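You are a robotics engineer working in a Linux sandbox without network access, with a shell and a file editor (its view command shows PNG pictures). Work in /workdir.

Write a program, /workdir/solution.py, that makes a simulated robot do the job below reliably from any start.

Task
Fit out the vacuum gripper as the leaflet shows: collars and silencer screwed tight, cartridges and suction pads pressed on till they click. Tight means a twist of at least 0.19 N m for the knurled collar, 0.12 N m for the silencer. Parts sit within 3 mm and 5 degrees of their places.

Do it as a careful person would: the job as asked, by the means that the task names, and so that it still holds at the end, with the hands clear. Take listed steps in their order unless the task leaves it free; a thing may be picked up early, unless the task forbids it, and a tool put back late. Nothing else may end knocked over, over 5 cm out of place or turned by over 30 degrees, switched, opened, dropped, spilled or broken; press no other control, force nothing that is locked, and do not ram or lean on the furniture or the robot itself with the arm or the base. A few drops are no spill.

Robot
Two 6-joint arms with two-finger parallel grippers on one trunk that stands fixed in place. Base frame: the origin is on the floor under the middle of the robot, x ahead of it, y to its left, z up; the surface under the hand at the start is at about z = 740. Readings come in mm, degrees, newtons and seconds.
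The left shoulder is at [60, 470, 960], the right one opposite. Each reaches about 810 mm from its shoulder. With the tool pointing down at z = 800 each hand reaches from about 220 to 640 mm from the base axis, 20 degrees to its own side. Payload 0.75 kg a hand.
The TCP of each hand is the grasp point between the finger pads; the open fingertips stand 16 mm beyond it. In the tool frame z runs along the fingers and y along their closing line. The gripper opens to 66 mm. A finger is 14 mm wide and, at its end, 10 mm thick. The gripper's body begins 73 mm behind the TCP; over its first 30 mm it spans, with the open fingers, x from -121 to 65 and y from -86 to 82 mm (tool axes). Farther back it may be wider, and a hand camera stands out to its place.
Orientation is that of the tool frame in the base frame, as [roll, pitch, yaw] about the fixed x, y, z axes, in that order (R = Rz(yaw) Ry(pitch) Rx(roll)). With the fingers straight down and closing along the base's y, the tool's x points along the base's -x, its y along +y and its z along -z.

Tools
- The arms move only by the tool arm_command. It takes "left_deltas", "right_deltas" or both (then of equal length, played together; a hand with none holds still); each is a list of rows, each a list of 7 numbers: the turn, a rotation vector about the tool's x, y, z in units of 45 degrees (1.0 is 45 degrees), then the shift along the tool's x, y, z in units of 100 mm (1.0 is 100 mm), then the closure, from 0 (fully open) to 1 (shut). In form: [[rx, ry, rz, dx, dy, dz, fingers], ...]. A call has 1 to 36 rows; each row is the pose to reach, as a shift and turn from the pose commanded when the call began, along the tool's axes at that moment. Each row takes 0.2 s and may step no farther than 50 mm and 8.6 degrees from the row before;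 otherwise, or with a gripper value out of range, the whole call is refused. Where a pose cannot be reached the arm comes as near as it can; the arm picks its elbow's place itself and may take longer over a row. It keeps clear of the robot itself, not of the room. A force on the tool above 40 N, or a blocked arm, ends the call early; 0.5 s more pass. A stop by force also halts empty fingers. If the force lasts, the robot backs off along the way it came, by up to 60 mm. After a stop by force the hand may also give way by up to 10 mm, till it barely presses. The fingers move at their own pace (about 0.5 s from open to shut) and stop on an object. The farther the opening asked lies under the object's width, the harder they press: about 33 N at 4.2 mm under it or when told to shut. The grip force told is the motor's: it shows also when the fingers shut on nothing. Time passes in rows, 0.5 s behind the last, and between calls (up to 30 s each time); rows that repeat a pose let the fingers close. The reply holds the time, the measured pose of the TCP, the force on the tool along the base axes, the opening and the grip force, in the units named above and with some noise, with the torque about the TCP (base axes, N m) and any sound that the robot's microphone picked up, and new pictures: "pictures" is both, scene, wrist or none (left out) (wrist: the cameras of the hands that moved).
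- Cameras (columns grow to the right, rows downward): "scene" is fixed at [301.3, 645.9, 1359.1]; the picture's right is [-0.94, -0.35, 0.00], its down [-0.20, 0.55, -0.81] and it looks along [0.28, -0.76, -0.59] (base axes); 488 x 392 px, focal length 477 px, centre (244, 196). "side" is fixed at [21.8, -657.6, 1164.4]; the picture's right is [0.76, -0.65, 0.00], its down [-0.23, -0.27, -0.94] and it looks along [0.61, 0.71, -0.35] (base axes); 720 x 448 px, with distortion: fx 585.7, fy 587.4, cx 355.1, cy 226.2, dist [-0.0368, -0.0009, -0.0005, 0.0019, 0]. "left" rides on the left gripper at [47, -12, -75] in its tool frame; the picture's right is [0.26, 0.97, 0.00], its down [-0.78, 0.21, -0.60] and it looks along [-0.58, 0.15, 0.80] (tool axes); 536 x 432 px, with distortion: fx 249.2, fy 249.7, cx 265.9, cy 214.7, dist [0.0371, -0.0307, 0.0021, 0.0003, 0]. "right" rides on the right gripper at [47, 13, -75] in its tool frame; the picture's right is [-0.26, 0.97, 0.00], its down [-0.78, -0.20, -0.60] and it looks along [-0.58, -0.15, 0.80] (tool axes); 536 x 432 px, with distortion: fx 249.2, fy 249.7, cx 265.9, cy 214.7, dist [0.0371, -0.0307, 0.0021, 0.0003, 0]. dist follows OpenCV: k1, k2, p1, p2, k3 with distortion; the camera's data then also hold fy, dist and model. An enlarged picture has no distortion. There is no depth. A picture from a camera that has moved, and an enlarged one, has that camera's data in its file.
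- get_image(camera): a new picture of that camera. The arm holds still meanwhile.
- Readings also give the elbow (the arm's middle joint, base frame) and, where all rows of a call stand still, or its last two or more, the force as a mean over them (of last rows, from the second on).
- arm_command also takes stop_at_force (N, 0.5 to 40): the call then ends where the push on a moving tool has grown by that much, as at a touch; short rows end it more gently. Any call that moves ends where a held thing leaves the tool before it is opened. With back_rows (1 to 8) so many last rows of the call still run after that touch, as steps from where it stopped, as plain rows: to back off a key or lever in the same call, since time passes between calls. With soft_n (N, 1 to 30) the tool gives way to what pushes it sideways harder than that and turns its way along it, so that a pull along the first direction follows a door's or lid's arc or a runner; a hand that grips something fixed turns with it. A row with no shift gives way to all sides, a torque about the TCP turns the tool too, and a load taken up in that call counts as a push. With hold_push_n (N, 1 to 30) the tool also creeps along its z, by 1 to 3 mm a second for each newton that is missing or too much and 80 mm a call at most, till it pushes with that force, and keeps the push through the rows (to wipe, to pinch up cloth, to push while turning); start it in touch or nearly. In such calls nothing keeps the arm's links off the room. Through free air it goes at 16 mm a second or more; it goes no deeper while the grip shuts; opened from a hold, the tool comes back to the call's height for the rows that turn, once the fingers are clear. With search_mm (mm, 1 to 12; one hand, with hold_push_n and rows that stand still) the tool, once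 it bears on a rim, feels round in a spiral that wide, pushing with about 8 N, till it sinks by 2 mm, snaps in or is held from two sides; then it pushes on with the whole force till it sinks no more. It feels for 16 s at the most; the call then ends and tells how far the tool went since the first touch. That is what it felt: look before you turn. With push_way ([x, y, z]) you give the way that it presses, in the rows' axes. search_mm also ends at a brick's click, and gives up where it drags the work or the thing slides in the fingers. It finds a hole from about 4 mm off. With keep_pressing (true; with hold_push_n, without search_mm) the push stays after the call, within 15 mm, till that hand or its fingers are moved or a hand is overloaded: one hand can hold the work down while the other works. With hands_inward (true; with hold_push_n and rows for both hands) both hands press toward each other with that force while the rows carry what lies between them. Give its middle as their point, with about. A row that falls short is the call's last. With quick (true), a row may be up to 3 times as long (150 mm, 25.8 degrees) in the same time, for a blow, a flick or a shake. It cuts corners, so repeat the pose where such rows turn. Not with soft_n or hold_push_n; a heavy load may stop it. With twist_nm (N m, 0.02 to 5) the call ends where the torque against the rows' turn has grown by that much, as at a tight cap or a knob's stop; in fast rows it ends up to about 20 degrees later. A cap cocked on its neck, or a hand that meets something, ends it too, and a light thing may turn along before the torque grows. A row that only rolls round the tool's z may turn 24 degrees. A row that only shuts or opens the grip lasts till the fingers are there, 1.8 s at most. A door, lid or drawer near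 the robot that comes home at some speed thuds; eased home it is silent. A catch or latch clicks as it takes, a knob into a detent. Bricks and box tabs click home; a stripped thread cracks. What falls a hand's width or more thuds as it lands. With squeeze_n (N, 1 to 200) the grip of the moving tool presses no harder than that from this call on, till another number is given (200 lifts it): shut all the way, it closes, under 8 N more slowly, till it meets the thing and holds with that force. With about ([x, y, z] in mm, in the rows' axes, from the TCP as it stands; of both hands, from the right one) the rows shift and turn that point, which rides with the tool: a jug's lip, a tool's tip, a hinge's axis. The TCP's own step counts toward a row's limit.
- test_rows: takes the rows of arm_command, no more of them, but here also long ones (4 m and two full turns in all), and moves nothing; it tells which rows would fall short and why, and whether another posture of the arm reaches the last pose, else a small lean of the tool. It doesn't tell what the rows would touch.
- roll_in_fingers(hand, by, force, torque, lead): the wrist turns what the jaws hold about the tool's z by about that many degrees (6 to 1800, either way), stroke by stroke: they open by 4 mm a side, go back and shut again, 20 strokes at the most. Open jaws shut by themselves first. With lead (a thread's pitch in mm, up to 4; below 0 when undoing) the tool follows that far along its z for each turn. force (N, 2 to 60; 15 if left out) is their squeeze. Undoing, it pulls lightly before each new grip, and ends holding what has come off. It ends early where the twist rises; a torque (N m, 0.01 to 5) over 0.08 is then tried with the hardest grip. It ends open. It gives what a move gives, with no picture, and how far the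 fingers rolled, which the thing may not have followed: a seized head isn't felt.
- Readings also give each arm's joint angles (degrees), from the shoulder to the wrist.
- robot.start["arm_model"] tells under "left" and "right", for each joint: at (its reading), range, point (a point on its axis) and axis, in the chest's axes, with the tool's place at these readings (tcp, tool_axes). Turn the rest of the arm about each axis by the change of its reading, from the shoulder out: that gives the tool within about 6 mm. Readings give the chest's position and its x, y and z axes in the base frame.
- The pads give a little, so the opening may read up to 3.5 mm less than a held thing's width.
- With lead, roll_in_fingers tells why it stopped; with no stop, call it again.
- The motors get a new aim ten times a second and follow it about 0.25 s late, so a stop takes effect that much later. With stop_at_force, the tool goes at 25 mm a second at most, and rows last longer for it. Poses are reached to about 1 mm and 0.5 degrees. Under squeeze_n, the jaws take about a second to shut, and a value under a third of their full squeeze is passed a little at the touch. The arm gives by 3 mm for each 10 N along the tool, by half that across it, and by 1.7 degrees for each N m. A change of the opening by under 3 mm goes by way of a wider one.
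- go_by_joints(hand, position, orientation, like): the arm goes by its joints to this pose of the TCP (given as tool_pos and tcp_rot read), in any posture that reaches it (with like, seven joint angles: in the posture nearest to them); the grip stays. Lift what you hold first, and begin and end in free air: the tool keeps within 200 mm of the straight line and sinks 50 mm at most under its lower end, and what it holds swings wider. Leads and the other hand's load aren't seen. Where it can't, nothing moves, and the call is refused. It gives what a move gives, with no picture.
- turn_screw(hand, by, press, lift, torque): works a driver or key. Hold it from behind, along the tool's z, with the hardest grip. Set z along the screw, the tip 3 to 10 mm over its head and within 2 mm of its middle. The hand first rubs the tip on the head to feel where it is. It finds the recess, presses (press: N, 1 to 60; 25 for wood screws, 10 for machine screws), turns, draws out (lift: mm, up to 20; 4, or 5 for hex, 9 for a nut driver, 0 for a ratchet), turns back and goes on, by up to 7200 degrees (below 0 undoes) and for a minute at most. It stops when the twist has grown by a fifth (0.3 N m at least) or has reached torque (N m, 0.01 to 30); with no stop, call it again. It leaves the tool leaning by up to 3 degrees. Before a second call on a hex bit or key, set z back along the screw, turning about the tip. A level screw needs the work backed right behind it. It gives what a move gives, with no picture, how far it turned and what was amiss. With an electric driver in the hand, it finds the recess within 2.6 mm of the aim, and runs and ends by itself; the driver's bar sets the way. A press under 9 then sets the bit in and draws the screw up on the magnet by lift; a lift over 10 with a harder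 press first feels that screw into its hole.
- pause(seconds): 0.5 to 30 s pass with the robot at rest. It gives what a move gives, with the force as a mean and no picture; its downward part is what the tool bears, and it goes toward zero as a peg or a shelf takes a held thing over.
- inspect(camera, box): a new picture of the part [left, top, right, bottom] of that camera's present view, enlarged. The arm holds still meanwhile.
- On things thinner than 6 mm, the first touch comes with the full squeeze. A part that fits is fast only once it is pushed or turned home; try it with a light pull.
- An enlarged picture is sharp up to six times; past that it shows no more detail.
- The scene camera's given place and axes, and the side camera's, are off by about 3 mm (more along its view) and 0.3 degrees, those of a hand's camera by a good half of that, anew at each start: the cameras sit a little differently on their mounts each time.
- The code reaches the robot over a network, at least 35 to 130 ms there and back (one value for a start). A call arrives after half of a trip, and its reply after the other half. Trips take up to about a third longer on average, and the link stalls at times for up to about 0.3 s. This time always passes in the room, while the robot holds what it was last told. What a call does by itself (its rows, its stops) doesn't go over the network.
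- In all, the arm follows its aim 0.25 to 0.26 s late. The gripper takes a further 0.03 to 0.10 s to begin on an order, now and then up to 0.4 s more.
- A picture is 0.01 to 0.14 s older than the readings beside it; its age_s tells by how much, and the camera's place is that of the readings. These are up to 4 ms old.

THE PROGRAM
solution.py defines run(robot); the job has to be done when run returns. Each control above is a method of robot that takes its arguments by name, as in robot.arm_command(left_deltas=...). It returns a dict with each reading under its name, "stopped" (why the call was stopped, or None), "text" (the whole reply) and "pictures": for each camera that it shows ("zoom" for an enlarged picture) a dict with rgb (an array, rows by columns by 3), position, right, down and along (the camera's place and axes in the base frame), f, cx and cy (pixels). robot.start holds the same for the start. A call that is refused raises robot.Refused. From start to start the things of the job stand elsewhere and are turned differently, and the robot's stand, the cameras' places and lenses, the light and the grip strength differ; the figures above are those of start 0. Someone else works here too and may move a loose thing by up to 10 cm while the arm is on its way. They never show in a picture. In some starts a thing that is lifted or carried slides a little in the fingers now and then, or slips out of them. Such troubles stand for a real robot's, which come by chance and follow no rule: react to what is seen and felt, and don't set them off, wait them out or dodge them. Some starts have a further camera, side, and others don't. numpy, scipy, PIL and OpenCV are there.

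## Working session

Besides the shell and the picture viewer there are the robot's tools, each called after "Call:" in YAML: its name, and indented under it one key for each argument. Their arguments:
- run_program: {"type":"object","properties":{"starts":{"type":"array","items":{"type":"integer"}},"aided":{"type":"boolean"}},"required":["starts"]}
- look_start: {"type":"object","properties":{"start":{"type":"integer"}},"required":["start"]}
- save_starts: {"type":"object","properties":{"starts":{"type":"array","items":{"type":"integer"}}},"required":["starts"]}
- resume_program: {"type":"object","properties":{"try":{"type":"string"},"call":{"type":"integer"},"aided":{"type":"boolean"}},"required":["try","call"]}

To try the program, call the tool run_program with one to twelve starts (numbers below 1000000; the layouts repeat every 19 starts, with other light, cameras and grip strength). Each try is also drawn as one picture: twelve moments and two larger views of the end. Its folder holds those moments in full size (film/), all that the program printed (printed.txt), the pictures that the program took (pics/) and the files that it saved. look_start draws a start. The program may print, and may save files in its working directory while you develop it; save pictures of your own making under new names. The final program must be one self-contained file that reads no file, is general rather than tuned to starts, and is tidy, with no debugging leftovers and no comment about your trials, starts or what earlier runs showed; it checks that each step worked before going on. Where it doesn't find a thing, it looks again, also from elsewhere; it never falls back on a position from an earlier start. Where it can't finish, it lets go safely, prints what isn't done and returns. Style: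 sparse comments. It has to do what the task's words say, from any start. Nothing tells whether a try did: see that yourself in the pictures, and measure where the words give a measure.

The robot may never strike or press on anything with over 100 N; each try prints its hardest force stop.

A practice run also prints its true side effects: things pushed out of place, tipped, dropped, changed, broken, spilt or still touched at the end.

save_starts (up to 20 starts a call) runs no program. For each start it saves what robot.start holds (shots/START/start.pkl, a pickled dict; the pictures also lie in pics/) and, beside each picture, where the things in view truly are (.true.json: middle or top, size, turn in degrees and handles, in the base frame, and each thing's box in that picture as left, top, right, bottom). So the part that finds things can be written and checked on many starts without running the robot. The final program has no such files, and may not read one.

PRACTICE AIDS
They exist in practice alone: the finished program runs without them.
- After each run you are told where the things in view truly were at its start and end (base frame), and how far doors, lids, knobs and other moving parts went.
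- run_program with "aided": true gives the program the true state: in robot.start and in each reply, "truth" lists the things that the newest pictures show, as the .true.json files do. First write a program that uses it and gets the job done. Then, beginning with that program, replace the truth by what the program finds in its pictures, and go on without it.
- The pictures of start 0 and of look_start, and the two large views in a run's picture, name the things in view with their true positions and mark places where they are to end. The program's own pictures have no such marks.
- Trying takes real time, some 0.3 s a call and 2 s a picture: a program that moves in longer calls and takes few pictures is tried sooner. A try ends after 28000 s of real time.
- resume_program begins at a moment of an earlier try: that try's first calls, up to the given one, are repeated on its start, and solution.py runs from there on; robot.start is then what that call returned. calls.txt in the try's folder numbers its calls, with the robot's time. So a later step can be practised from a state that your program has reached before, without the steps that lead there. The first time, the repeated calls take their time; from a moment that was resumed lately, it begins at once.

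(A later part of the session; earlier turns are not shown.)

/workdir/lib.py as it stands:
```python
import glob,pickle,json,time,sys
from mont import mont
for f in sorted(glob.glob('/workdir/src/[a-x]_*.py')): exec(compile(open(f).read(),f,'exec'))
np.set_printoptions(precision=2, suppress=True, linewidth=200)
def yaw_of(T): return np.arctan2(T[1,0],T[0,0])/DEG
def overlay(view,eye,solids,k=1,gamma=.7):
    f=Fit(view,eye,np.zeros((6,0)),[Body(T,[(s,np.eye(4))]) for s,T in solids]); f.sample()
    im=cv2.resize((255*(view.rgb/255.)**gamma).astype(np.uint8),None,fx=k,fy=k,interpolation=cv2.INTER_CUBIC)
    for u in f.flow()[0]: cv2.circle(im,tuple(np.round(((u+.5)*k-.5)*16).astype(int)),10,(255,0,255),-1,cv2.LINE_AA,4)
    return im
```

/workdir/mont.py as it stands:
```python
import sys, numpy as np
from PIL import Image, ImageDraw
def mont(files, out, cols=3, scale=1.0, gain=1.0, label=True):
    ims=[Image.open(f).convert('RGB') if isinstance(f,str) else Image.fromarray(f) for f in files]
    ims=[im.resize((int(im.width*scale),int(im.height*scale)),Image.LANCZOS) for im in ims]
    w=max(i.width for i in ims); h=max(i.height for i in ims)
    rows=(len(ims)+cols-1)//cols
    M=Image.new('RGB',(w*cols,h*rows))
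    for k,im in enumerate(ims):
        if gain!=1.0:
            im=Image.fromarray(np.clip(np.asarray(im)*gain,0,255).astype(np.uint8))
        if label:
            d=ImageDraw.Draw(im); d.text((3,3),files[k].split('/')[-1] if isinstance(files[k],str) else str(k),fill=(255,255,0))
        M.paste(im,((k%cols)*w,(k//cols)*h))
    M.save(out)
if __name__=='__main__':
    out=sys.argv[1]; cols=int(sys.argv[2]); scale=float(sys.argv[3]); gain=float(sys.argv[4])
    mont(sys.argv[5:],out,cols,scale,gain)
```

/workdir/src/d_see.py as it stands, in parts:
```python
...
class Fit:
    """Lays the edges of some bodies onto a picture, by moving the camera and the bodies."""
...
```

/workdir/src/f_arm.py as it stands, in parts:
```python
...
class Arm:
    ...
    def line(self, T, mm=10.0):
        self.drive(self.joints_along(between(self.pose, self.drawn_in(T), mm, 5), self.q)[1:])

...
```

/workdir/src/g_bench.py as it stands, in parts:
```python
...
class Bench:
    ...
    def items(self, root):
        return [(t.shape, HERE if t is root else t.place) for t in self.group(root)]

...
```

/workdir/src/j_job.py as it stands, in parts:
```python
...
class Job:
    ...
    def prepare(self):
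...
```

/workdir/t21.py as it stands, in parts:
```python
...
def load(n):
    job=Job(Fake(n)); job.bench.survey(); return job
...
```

View /workdir/v/a.png

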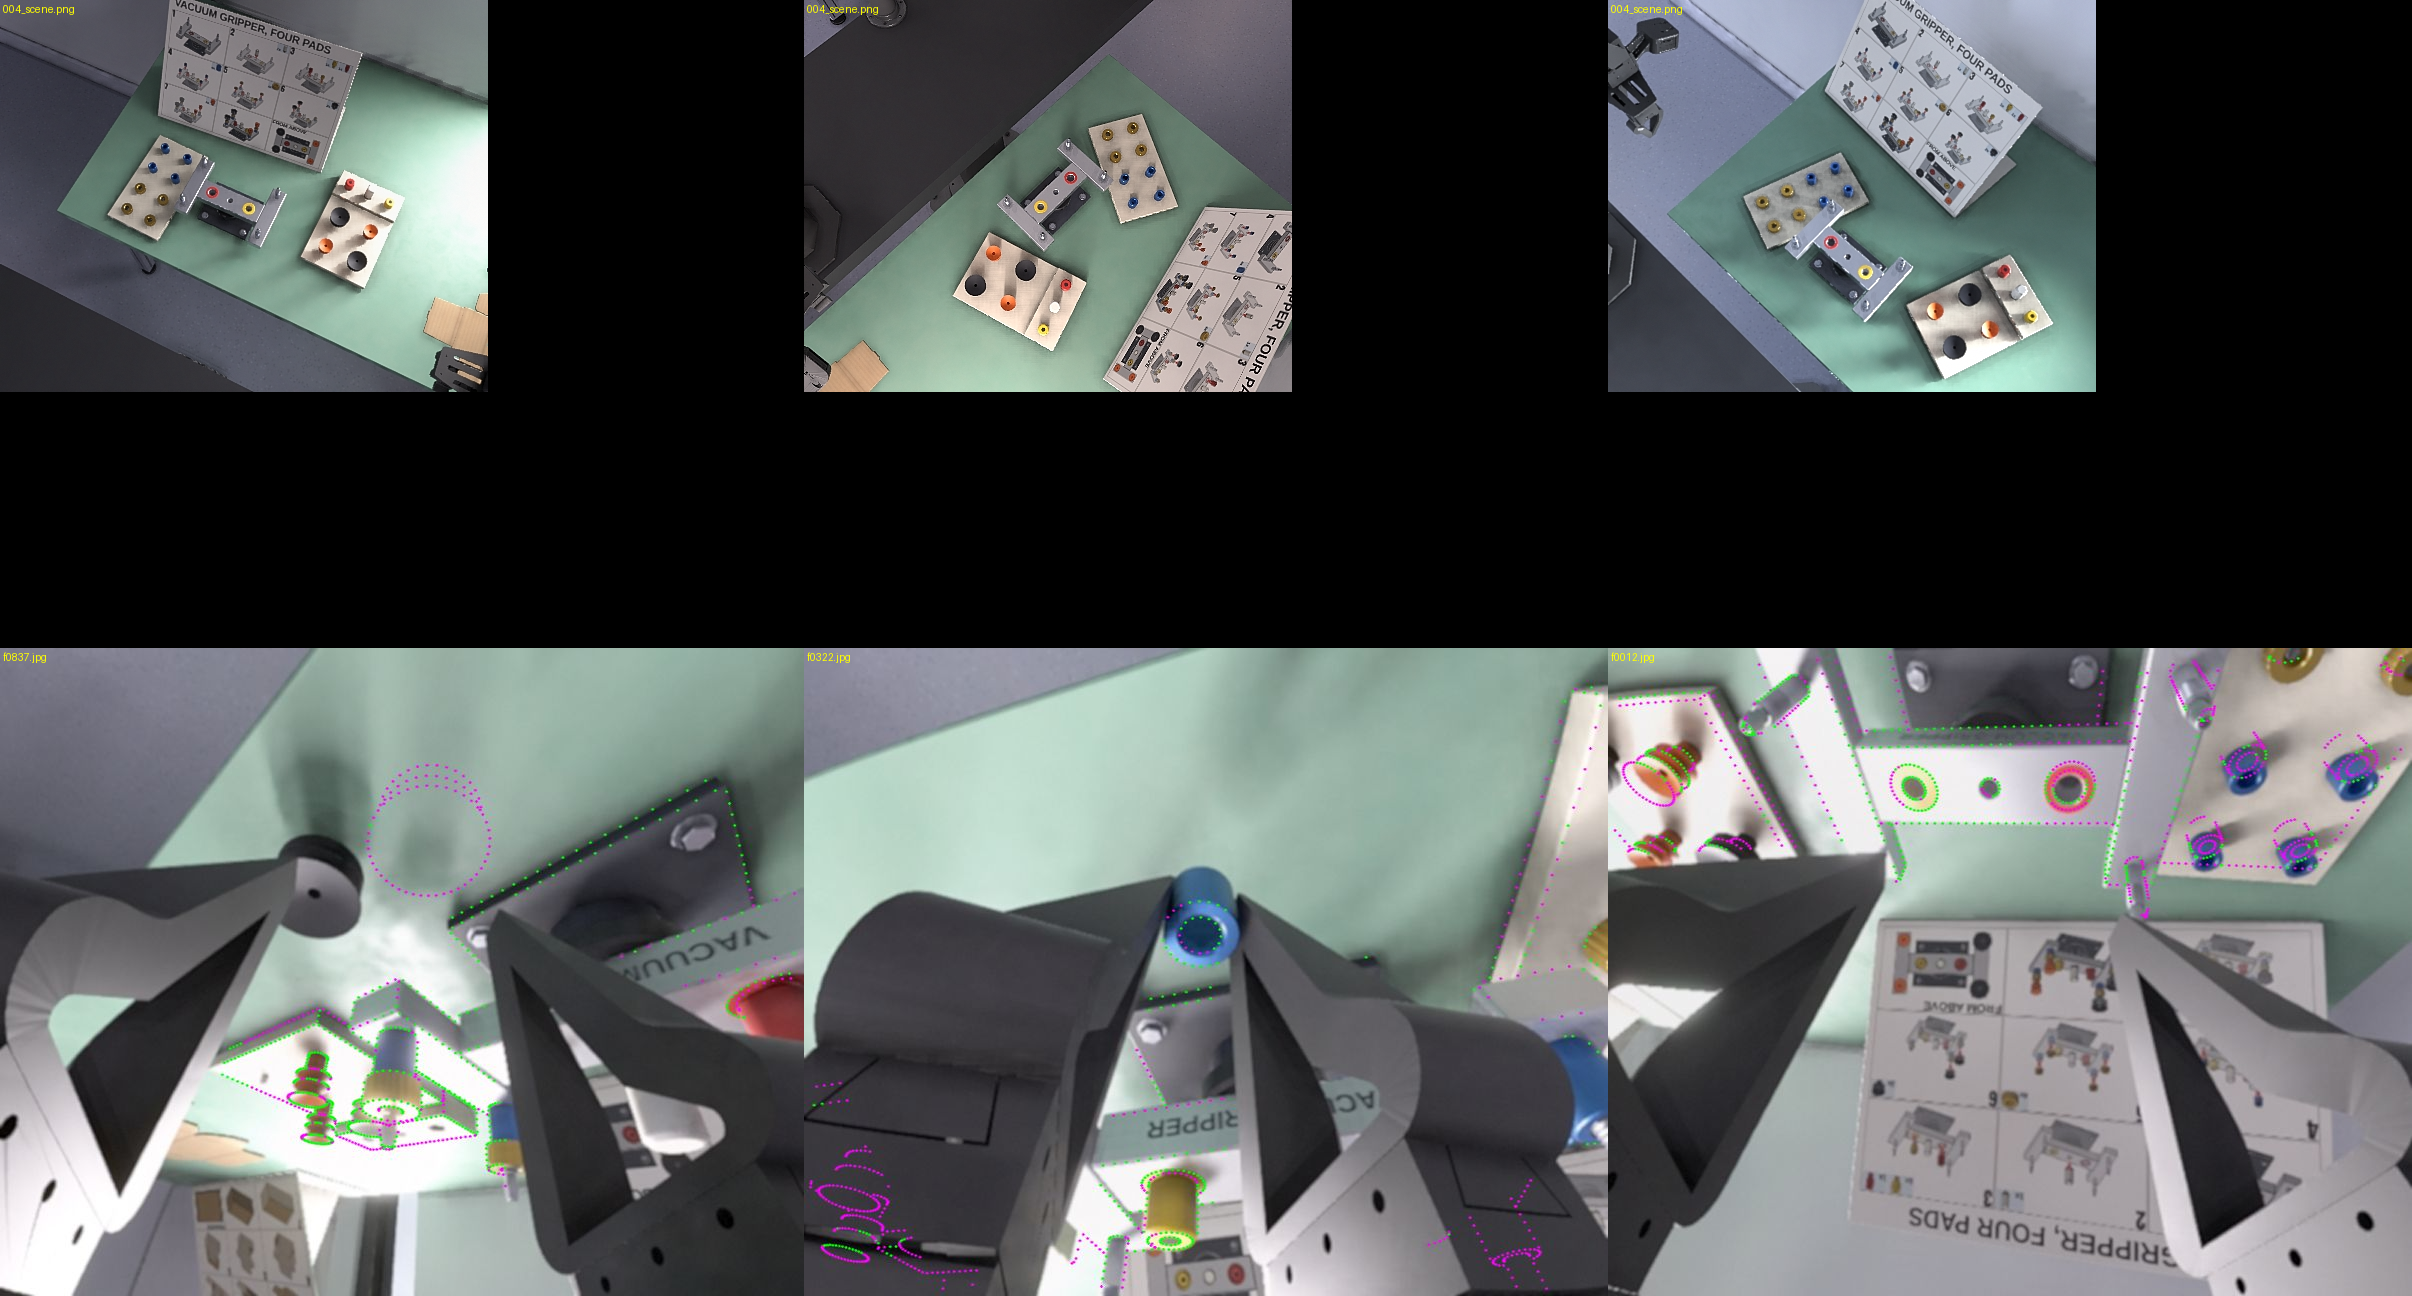

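```bash
cd /workdir && grep -v -E 'look 0\.[5-9]' runs/012_start7/out.txt | cut -c1-150 | grep -E 'PICK|held|sink|roll|look|SET|lower ([6-9]|1[0-9])' | head -60; python3 - <<'E'
import pickle,numpy as np
m,L,_,_=pickle.load(open('runs/012_start7/log.pkl','rb'))
for n,name,k,r in L:
    if 305<=n<=316:
        rows=k.get('left_deltas',[[0]*7])
        print(n,name,len(rows),np.round(rows[-1],2),{a:b for a,b in k.items() if 'deltas' not in a},r.get('left_tool_pos'),r.get('left_wrist_force'),r.get('left_opening'),r.get('left_finger_force'))
        for t in r.get('truth') or []:
            if 'centre' in t and 'collar' in t['name'] and t['centre'][0]<350: print('     ',t['centre'],t.get('yaw'),t.get('tilt'))
E
```

```text
#17 t42 PICK right silencer [ 519.5 -194.2  758. ] tilt 0
#27 t52   held o 18.7 [-0.4 -0.  -0.6]
#35 t63   sink 2 calls [ 0.  -0.5  0.4] F 7.1
#35 t63   sink 0 calls [ 0.  -0.5  1.4] F 7.1
#49 t91   roll -140..140 {'twist_nm': 0.068}  tw -0.02 o 18.9 18.9 F -0.5
#53 t104   roll -140..140 {'twist_nm': 0.068}  tw 0.02 o 18.8 18.8 F -0.2
#57 t116   roll -140..139 {'twist_nm': 0.068}  tw 0.03 o 18.7 18.7 F -0.3
#61 t128   roll -140..106 {'twist_nm': 0.068} STOP tw -0.12 o 18.5 18.8 F 2.4
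#65 t136   roll -45..-34 {'twist_nm': 0.17} STOP tw -0.13 o 18.3 18.5 F 1.8
#72 t142   roll -45..-41 {'twist_nm': 0.17} STOP tw -0.23 o 18.4 18.4 F 1.3
#77 t154 PICK right ejector [ 505.3 -148.1  750. ] tilt 0
#86 t163   held o 19.0 [-0.8  0.  -2.2]
#96 t176   lower 6 calls [ 0.1 -0.5 -0.3] F 0.3
#99 t179   sink 3 calls [0.2 1.  2.3] F 9.4
#110 t190   sink 6 calls [1.  0.5 3. ] F 10.8
#117 t196   sink 2 calls [0.3 0.6 4. ] F 8.3
#133 t212   sink 9 calls [ 0.3  0.1 -4.5] F 8.1
#137 t216   sink 4 calls [0.1 1.5 3. ] F 15.5
#141 t224 PICK right filter [ 533.8 -239.6  750. ] tilt 0
#152 t236   lower 6 calls [-0.2 -0.5 -0.2] F 1.1
#154 t238   held o 19.5 [1.  0.  0.7]
#165 t252   sink 5 calls [ 0.5  0.1 -5.7] F 5.9
#170 t256   sink 5 calls [0.9 0.6 1.2] F 17.9
#175 t267 PICK left sleeve [465.2 158.3 754. ] tilt 0
#187 t279   lower 8 calls [-0.4  0.   0.6] F 1.1
#189 t281   held o 17.6 [ 0.7  0.  -0.6]
#199 t294   sink 4 calls [ 0.9  0.  -4.8] F 3.1
#202 t297   sink 2 calls [ 1.3 -0.6  1.4] F 10.1
#206 t304 PICK left sleeve [513.9 131.6 754. ] tilt 0
#217 t315   held o 17.4 [ 0.  -0.  -2.1]
#227 t328   sink 4 calls [-0.4  0.1 -6.3] F 2.3
#230 t331   sink 2 calls [ 1.  -0.   2.2] F 10.2
#234 t340 PICK left sleeve [436.4 105.7 754. ] tilt 30
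#252 t358   lower 12 calls [ 0.5 -0.7  1.8] F -2.4
#254 t360   held o 17.2 [-0.4  0.  -0.4]
#263 t372   sink 3 calls [-0.7  0.2 -5.7] F 1.1
#264 t374   sink 0 calls [ 2.  -2.  24.6] F 14.0
#268 t383 PICK left sleeve [485.4  78.7 754. ] tilt 21
#278 t394   held o 17.0 [ 1.1  0.  -0.1]
#294 t413   lower 12 calls [-0.6  0.5 -2.5] F -0.6
#299 t418   sink 5 calls [ 0.5 -0.4 -4.6] F 0.6
#300 t420   sink 0 calls [ 1.2 -1.7 19.9] F 15.2
#304 t427 PICK left collar [338.3 159.8 754. ] tilt 0
#314 t438   held o 0.0 [-0.2  0.  -1.7]
#315 t439 !! None stopped in row 1 (left hand): the held thing left the tool; the commanded pose is now the measured one
#315 t439 TROUBLE stopped in row 1 (left hand): the held thing left the tool; the commanded pose is now the measured one ['carry', 'g', 'insert', 'bri
<run_path>.Trouble: stopped in row 1 (left hand): the held thing left the tool; the commanded pose is now the measured one
305 arm_command 4 [ 0.01 -0.01 -0.01 -0.01 -0.02  0.36  0.41] {} [340.8, 152.4, 792.7] [0.7, -0.7, 2.4] 38.9 0.1
      [339.0, 159.0, 760.0] 61.0 0
306 arm_command 1 [0.   0.   0.   0.   0.   0.   0.41] {'pictures': 'wrist'} [339.8, 153.4, 791.6] [0.2, 0.1, 3.0] 38.9 0.0
      [339.0, 159.0, 760.0] 61.0 0
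307 arm_command 2 [ 0.    0.    0.    0.01 -0.    0.06  0.41] {} [341.0, 153.0, 787.8] [-0.1, -0.2, 1.3] 38.9 0.1
      [339.0, 159.0, 760.0] 61.0 0
308 arm_command 2 [ 0.    0.    0.    0.01 -0.    0.03  0.41] {} [339.6, 156.1, 784.0] [0.6, 0.5, 2.1] 38.9 0.1
      [339.0, 159.0, 760.0] 61.0 0
309 arm_command 2 [ 0.    0.    0.   -0.   -0.    0.07  0.41] {} [340.2, 154.0, 776.1] [-0.7, 0.4, 2.2] 38.9 0.0
      [339.0, 159.0, 760.0] 61.0 0
310 arm_command 2 [ 0.    0.    0.   -0.01 -0.    0.02  0.41] {} [338.9, 154.4, 775.0] [-0.5, 0.1, 2.2] 38.9 0.0
      [339.0, 159.0, 760.0] 61.0 0
311 arm_command 2 [ 0.    0.    0.   -0.01 -0.    0.01  0.41] {} [337.3, 155.2, 772.2] [-2.7, 4.3, 1.6] 38.9 0.0
      [339.0, 159.0, 760.0] 61.0 0
312 arm_command 2 [ 0.    0.    0.   -0.02 -0.   -0.    0.41] {} [340.4, 152.7, 771.7] [-2.8, 4.0, 1.8] 38.9 0.1
      [339.0, 159.0, 760.0] 61.0 0
313 arm_command 1 [0. 0. 0. 0. 0. 0. 1.] {'squeeze_n': 200} [340.4, 152.4, 771.7] [-2.6, 3.0, 1.9] 22.1 33.0
      [339.0, 159.0, 760.0] 65.0 0
314 arm_command 4 [-0.   -0.05 -0.   -0.1   0.01 -0.38  1.  ] {} [342.8, 150.0, 799.2] [0.7, -1.2, -3.4] 0.0 25.1
      [342.0, 155.0, 764.0] 62.0 23
315 arm_command 16 [-0.    0.05  0.04 -1.16 -0.15 -0.83  1.  ] {} [343.7, 148.6, 801.7] [-1.3, 2.7, 2.1] 0.0 25.8
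      [342.0, 155.0, 764.0] 62.0 23
316 arm_command 1 [0.   0.   0.   0.   0.   0.   0.24] {} [343.9, 148.4, 801.6] [-1.5, 1.5, 2.1] 50.1 0.2
      [342.0, 155.0, 764.0] 62.0 23
```

```bash
cd /workdir && cat > t22.py <<'E'
from lib import *
import collections
G=collections.defaultdict(list)
for run in ('012_start5','012_start7'):
    m,L,_,_=pickle.load(open(f'runs/{run}/log.pkl','rb'))
    ops=[(('left' if 'left_deltas' in k else 'right'),r) for n,name,k,r in L if k.get('pictures')=='wrist']
    fs=[f for f in sorted(glob.glob(f'runs/{run}/pics/*.png'),key=lambda f:int(f.split('/')[-1].split('_')[0])) if ('left' in f or 'right' in f) and '/000_' not in f]
    print(len(ops),len(fs))
    for (side,r),f in zip(ops,fs):
        assert side in f
        if run=='012_start5': G[side,int(round(r[side+'_opening']/3)*3)].append(f)
print({k:len(v) for k,v in sorted(G.items())})
pickle.dump(dict(G),open('G.pkl','wb'))
ims=[]
for key in [('left',18),('left',24),('left',39),('right',18),('right',24),('right',36)]:
    A=np.mean([cv2.imread(f).astype(float) for f in G[key]],0)
    im=(255*(A/255)**.6).astype(np.uint8)
    for x in range(0,536,50): cv2.line(im,(x,0),(x,431),(0,255,255),1) if x%100==0 else None
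    for y in range(0,432,100): cv2.line(im,(0,y),(535,y),(0,255,255),1)
    ims.append(im)
cv2.imwrite('v/a.png',np.vstack([np.hstack(ims[:3]),np.hstack(ims[3:])]))
E
python3 t22.py
```

```text
76 76
41 41
{('left', 18): 10, ('left', 21): 2, ('left', 24): 6, ('left', 33): 12, ('left', 39): 10, ('left', 57): 1, ('left', 66): 3, ('right', 18): 6, ('right', 21): 4, ('right', 24): 2, ('right', 33): 4, ('right', 36): 4, ('right', 39): 7, ('right', 57): 2, ('right', 66): 3}
```

View /workdir/v/a.png

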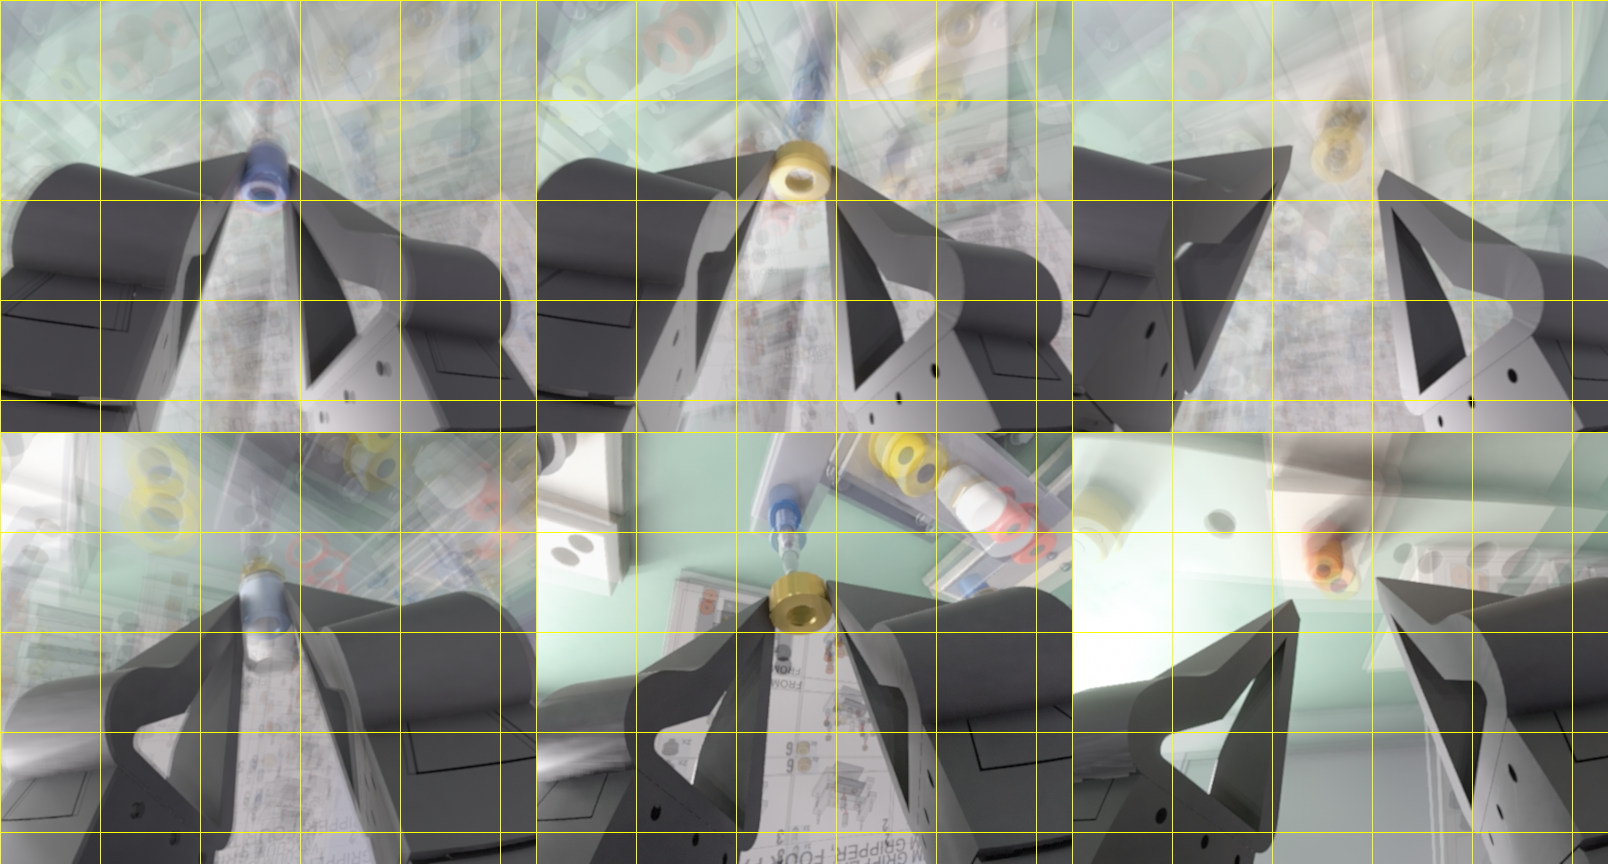

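```bash
cd /workdir && python3 - <<'E'
import pickle,cv2,numpy as np
ims=[]
for n in (12,9,7,6):
    s=pickle.load(open(f'shots/{n}/start.pkl','rb')); im=s['pictures']['side']['rgb'][...,::-1]
    ims.append(cv2.resize((255*(im/255.)**.7).astype(np.uint8),(600,373)))
cv2.imwrite('v/a.png',np.vstack([np.hstack(ims[:2]),np.hstack(ims[2:])]))
E
```

```text
(no output)
```

View /workdir/v/a.png

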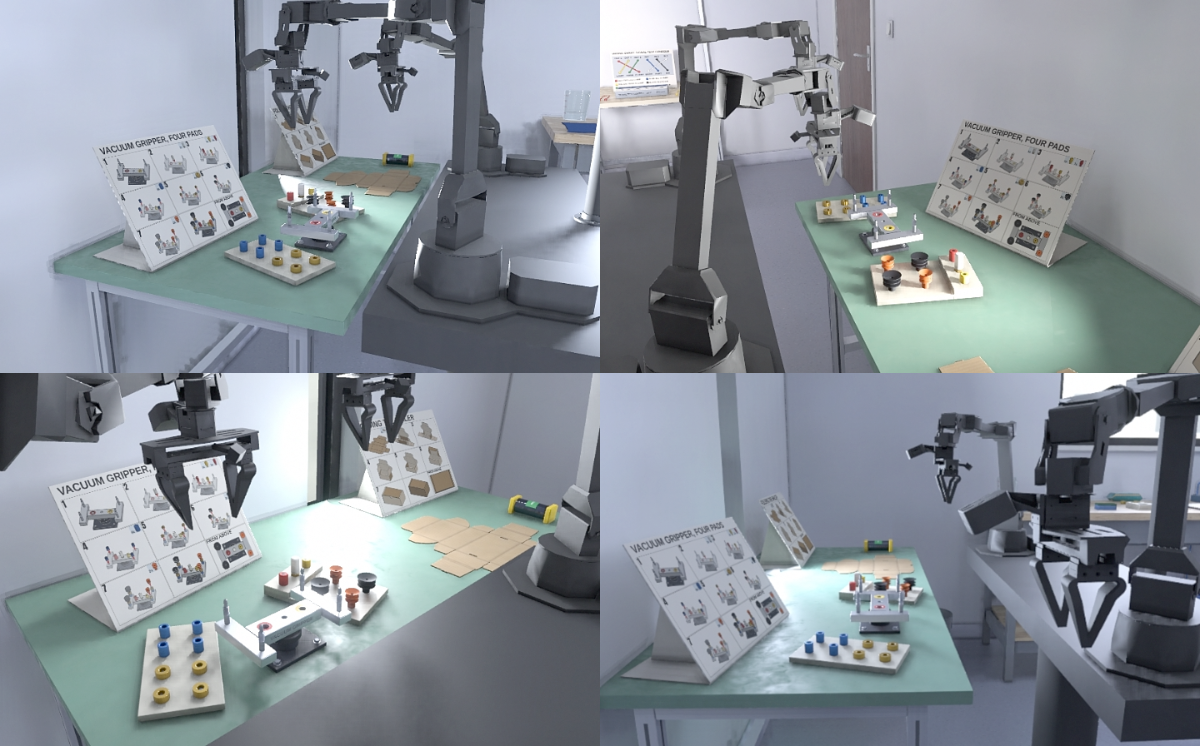

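```bash
cd /workdir && cat runs/012_start5/pics/016_left.json; echo; head -20 runs/012_start5/calls.txt | cut -c1-150; cat > replay.py <<'E'
from lib import *
class Done(Exception): pass
def load_pic(f):
    d=json.load(open(f[:-4]+'.json')); d['rgb']=cv2.imread(f)[...,::-1].copy(); return d
def load_run(run):
    m,L,_,E=pickle.load(open(f'runs/{run}/log.pkl','rb'))
    fs=[f for f in sorted(glob.glob(f'runs/{run}/pics/*.png'),key=lambda f:int(f.split('/')[-1].split('_')[0])) if '/000_' not in f]
    it=iter(fs); out=[]
    for n,name,k,r in L:
        r=dict(r)
        if name in('get_image','inspect') or k.get('pictures'):
            f=next(it); r['file']=f
        out.append((n,name,k,r))
    return m,out,E
class Replay:
    Refused=KeyError
    def __init__(self,run):
        m,self.L,self.E=load_run(run); n=int(run.split('start')[1]); self.i=0
        self.start=self.E[0] if self.E else pickle.load(open(f'shots/{n}/start.pkl','rb'))
        self.start['arm_model']=m
        self.start['pictures']={f.split('_')[-1][:-4]:load_pic(f) for f in glob.glob(f'runs/{run}/pics/000_*.png')}
    def __getattr__(self,name):
        def call(**k):
            n,nm,kk,r=self.L[self.i]; self.i+=1
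            if nm!=name or bool(k.get('pictures'))!=bool(kk.get('pictures')): raise Done((n,name,nm))
            if 'file' in r: r=dict(r,pictures={r['file'].split('_')[-1][:-4]:load_pic(r['file'])})
            return r
        return call
E
cat > t23.py <<'E'
from replay import *
r=Replay('012_start5'); job=Job(r)
old=Fit.run
def run2(self,tries=3):
    t=time.time(); old(self,tries); s=[round(self.score,2)]
    if len(self.rows)>500:
        for k in range(2): old(self,8); s.append(round(self.score,2))
        print(s,self.x[:6],time.time()-t)
    return self
Fit.run=run2
job.prepare()
E
python3 t23.py
```

```text
{"position": [404.5, 59.0, 1001.7], "right": [0.1127, 0.9899, -0.0866], "down": [0.5731, 0.0065, 0.8195], "along": [0.8117, -0.1421, -0.5665], "f": 249.2, "cx": 265.9, "cy": 214.7, "fy": 249.7, "dist": [0.0371, -0.0307, 0.0021, 0.0003, 0], "model": "radial", "age_s": 0.022}
1 2.9 s arm_command
2 5.1 s arm_command
3 5.2 s get_image
4 14.1 s arm_command
5 14.9 s arm_command
6 18.6 s arm_command
7 19.4 s arm_command
8 21.9 s arm_command
9 22.7 s arm_command
10 26.5 s arm_command
11 29.9 s arm_command
12 30.7 s arm_command
13 33.2 s arm_command
14 34.1 s arm_command
15 38.2 s arm_command
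16 42.1 s arm_command
17 42.9 s arm_command
18 44.1 s arm_command
19 45.0 s arm_command
20 46.0 s arm_command
[0.69, 0.7, 0.69] [ 0.03  0.05 -0.02] 0.046315670013427734
[0.69, 0.69, 0.69] [ 0.    0.05 -0.02] 0.044290781021118164
[0.27, 0.27, 0.27] [-0.51  0.65 -0.49] 0.04394936561584473
[0.37, 0.38, 0.38] [ 0.69 -0.74 -0.98] 0.04404902458190918
[0.68, 0.68, 0.68] [ 0.22 -0.22 -0.56] 0.04791831970214844
[0.57, 0.57, 0.57] [ 0.29 -0.2  -0.59] 0.047925710678100586
[0.44, 0.44, 0.44] [ 0.14 -0.53 -0.53] 0.04716849327087402
[0.51, 0.51, 0.51] [ 0.19  0.1  -0.51] 0.04686927795410156
[0.8, 0.8, 0.8] [-0.52 -0.18 -0.7 ] 0.055742740631103516
[0.34, 0.8, 0.8] [ 3.46 -0.97  1.29] 0.06529355049133301
[0.52, 0.52, 0.52] [-0.15  0.39 -0.69] 0.05421113967895508
[0.37, 0.37, 0.37] [-0.24  0.07 -0.44] 0.057863473892211914
[0.71, 0.7, 0.7] [-0.12 -0.01 -0.08 -0.84 -0.4  -0.2 ] 0.33316850662231445
[0.67, 0.67, 0.67] [-0.02  0.04  0.17 -0.18 -0.02  0.2 ] 0.3830533027648926
[0.37, 0.68, 0.68] [-0.04  0.06  0.16 -1.02  0.72  0.58] 0.37909913063049316
[0.67, 0.67, 0.67] [-0.02  0.16 -0.16 -0.08  0.03  0.16] 0.4093818664550781
```

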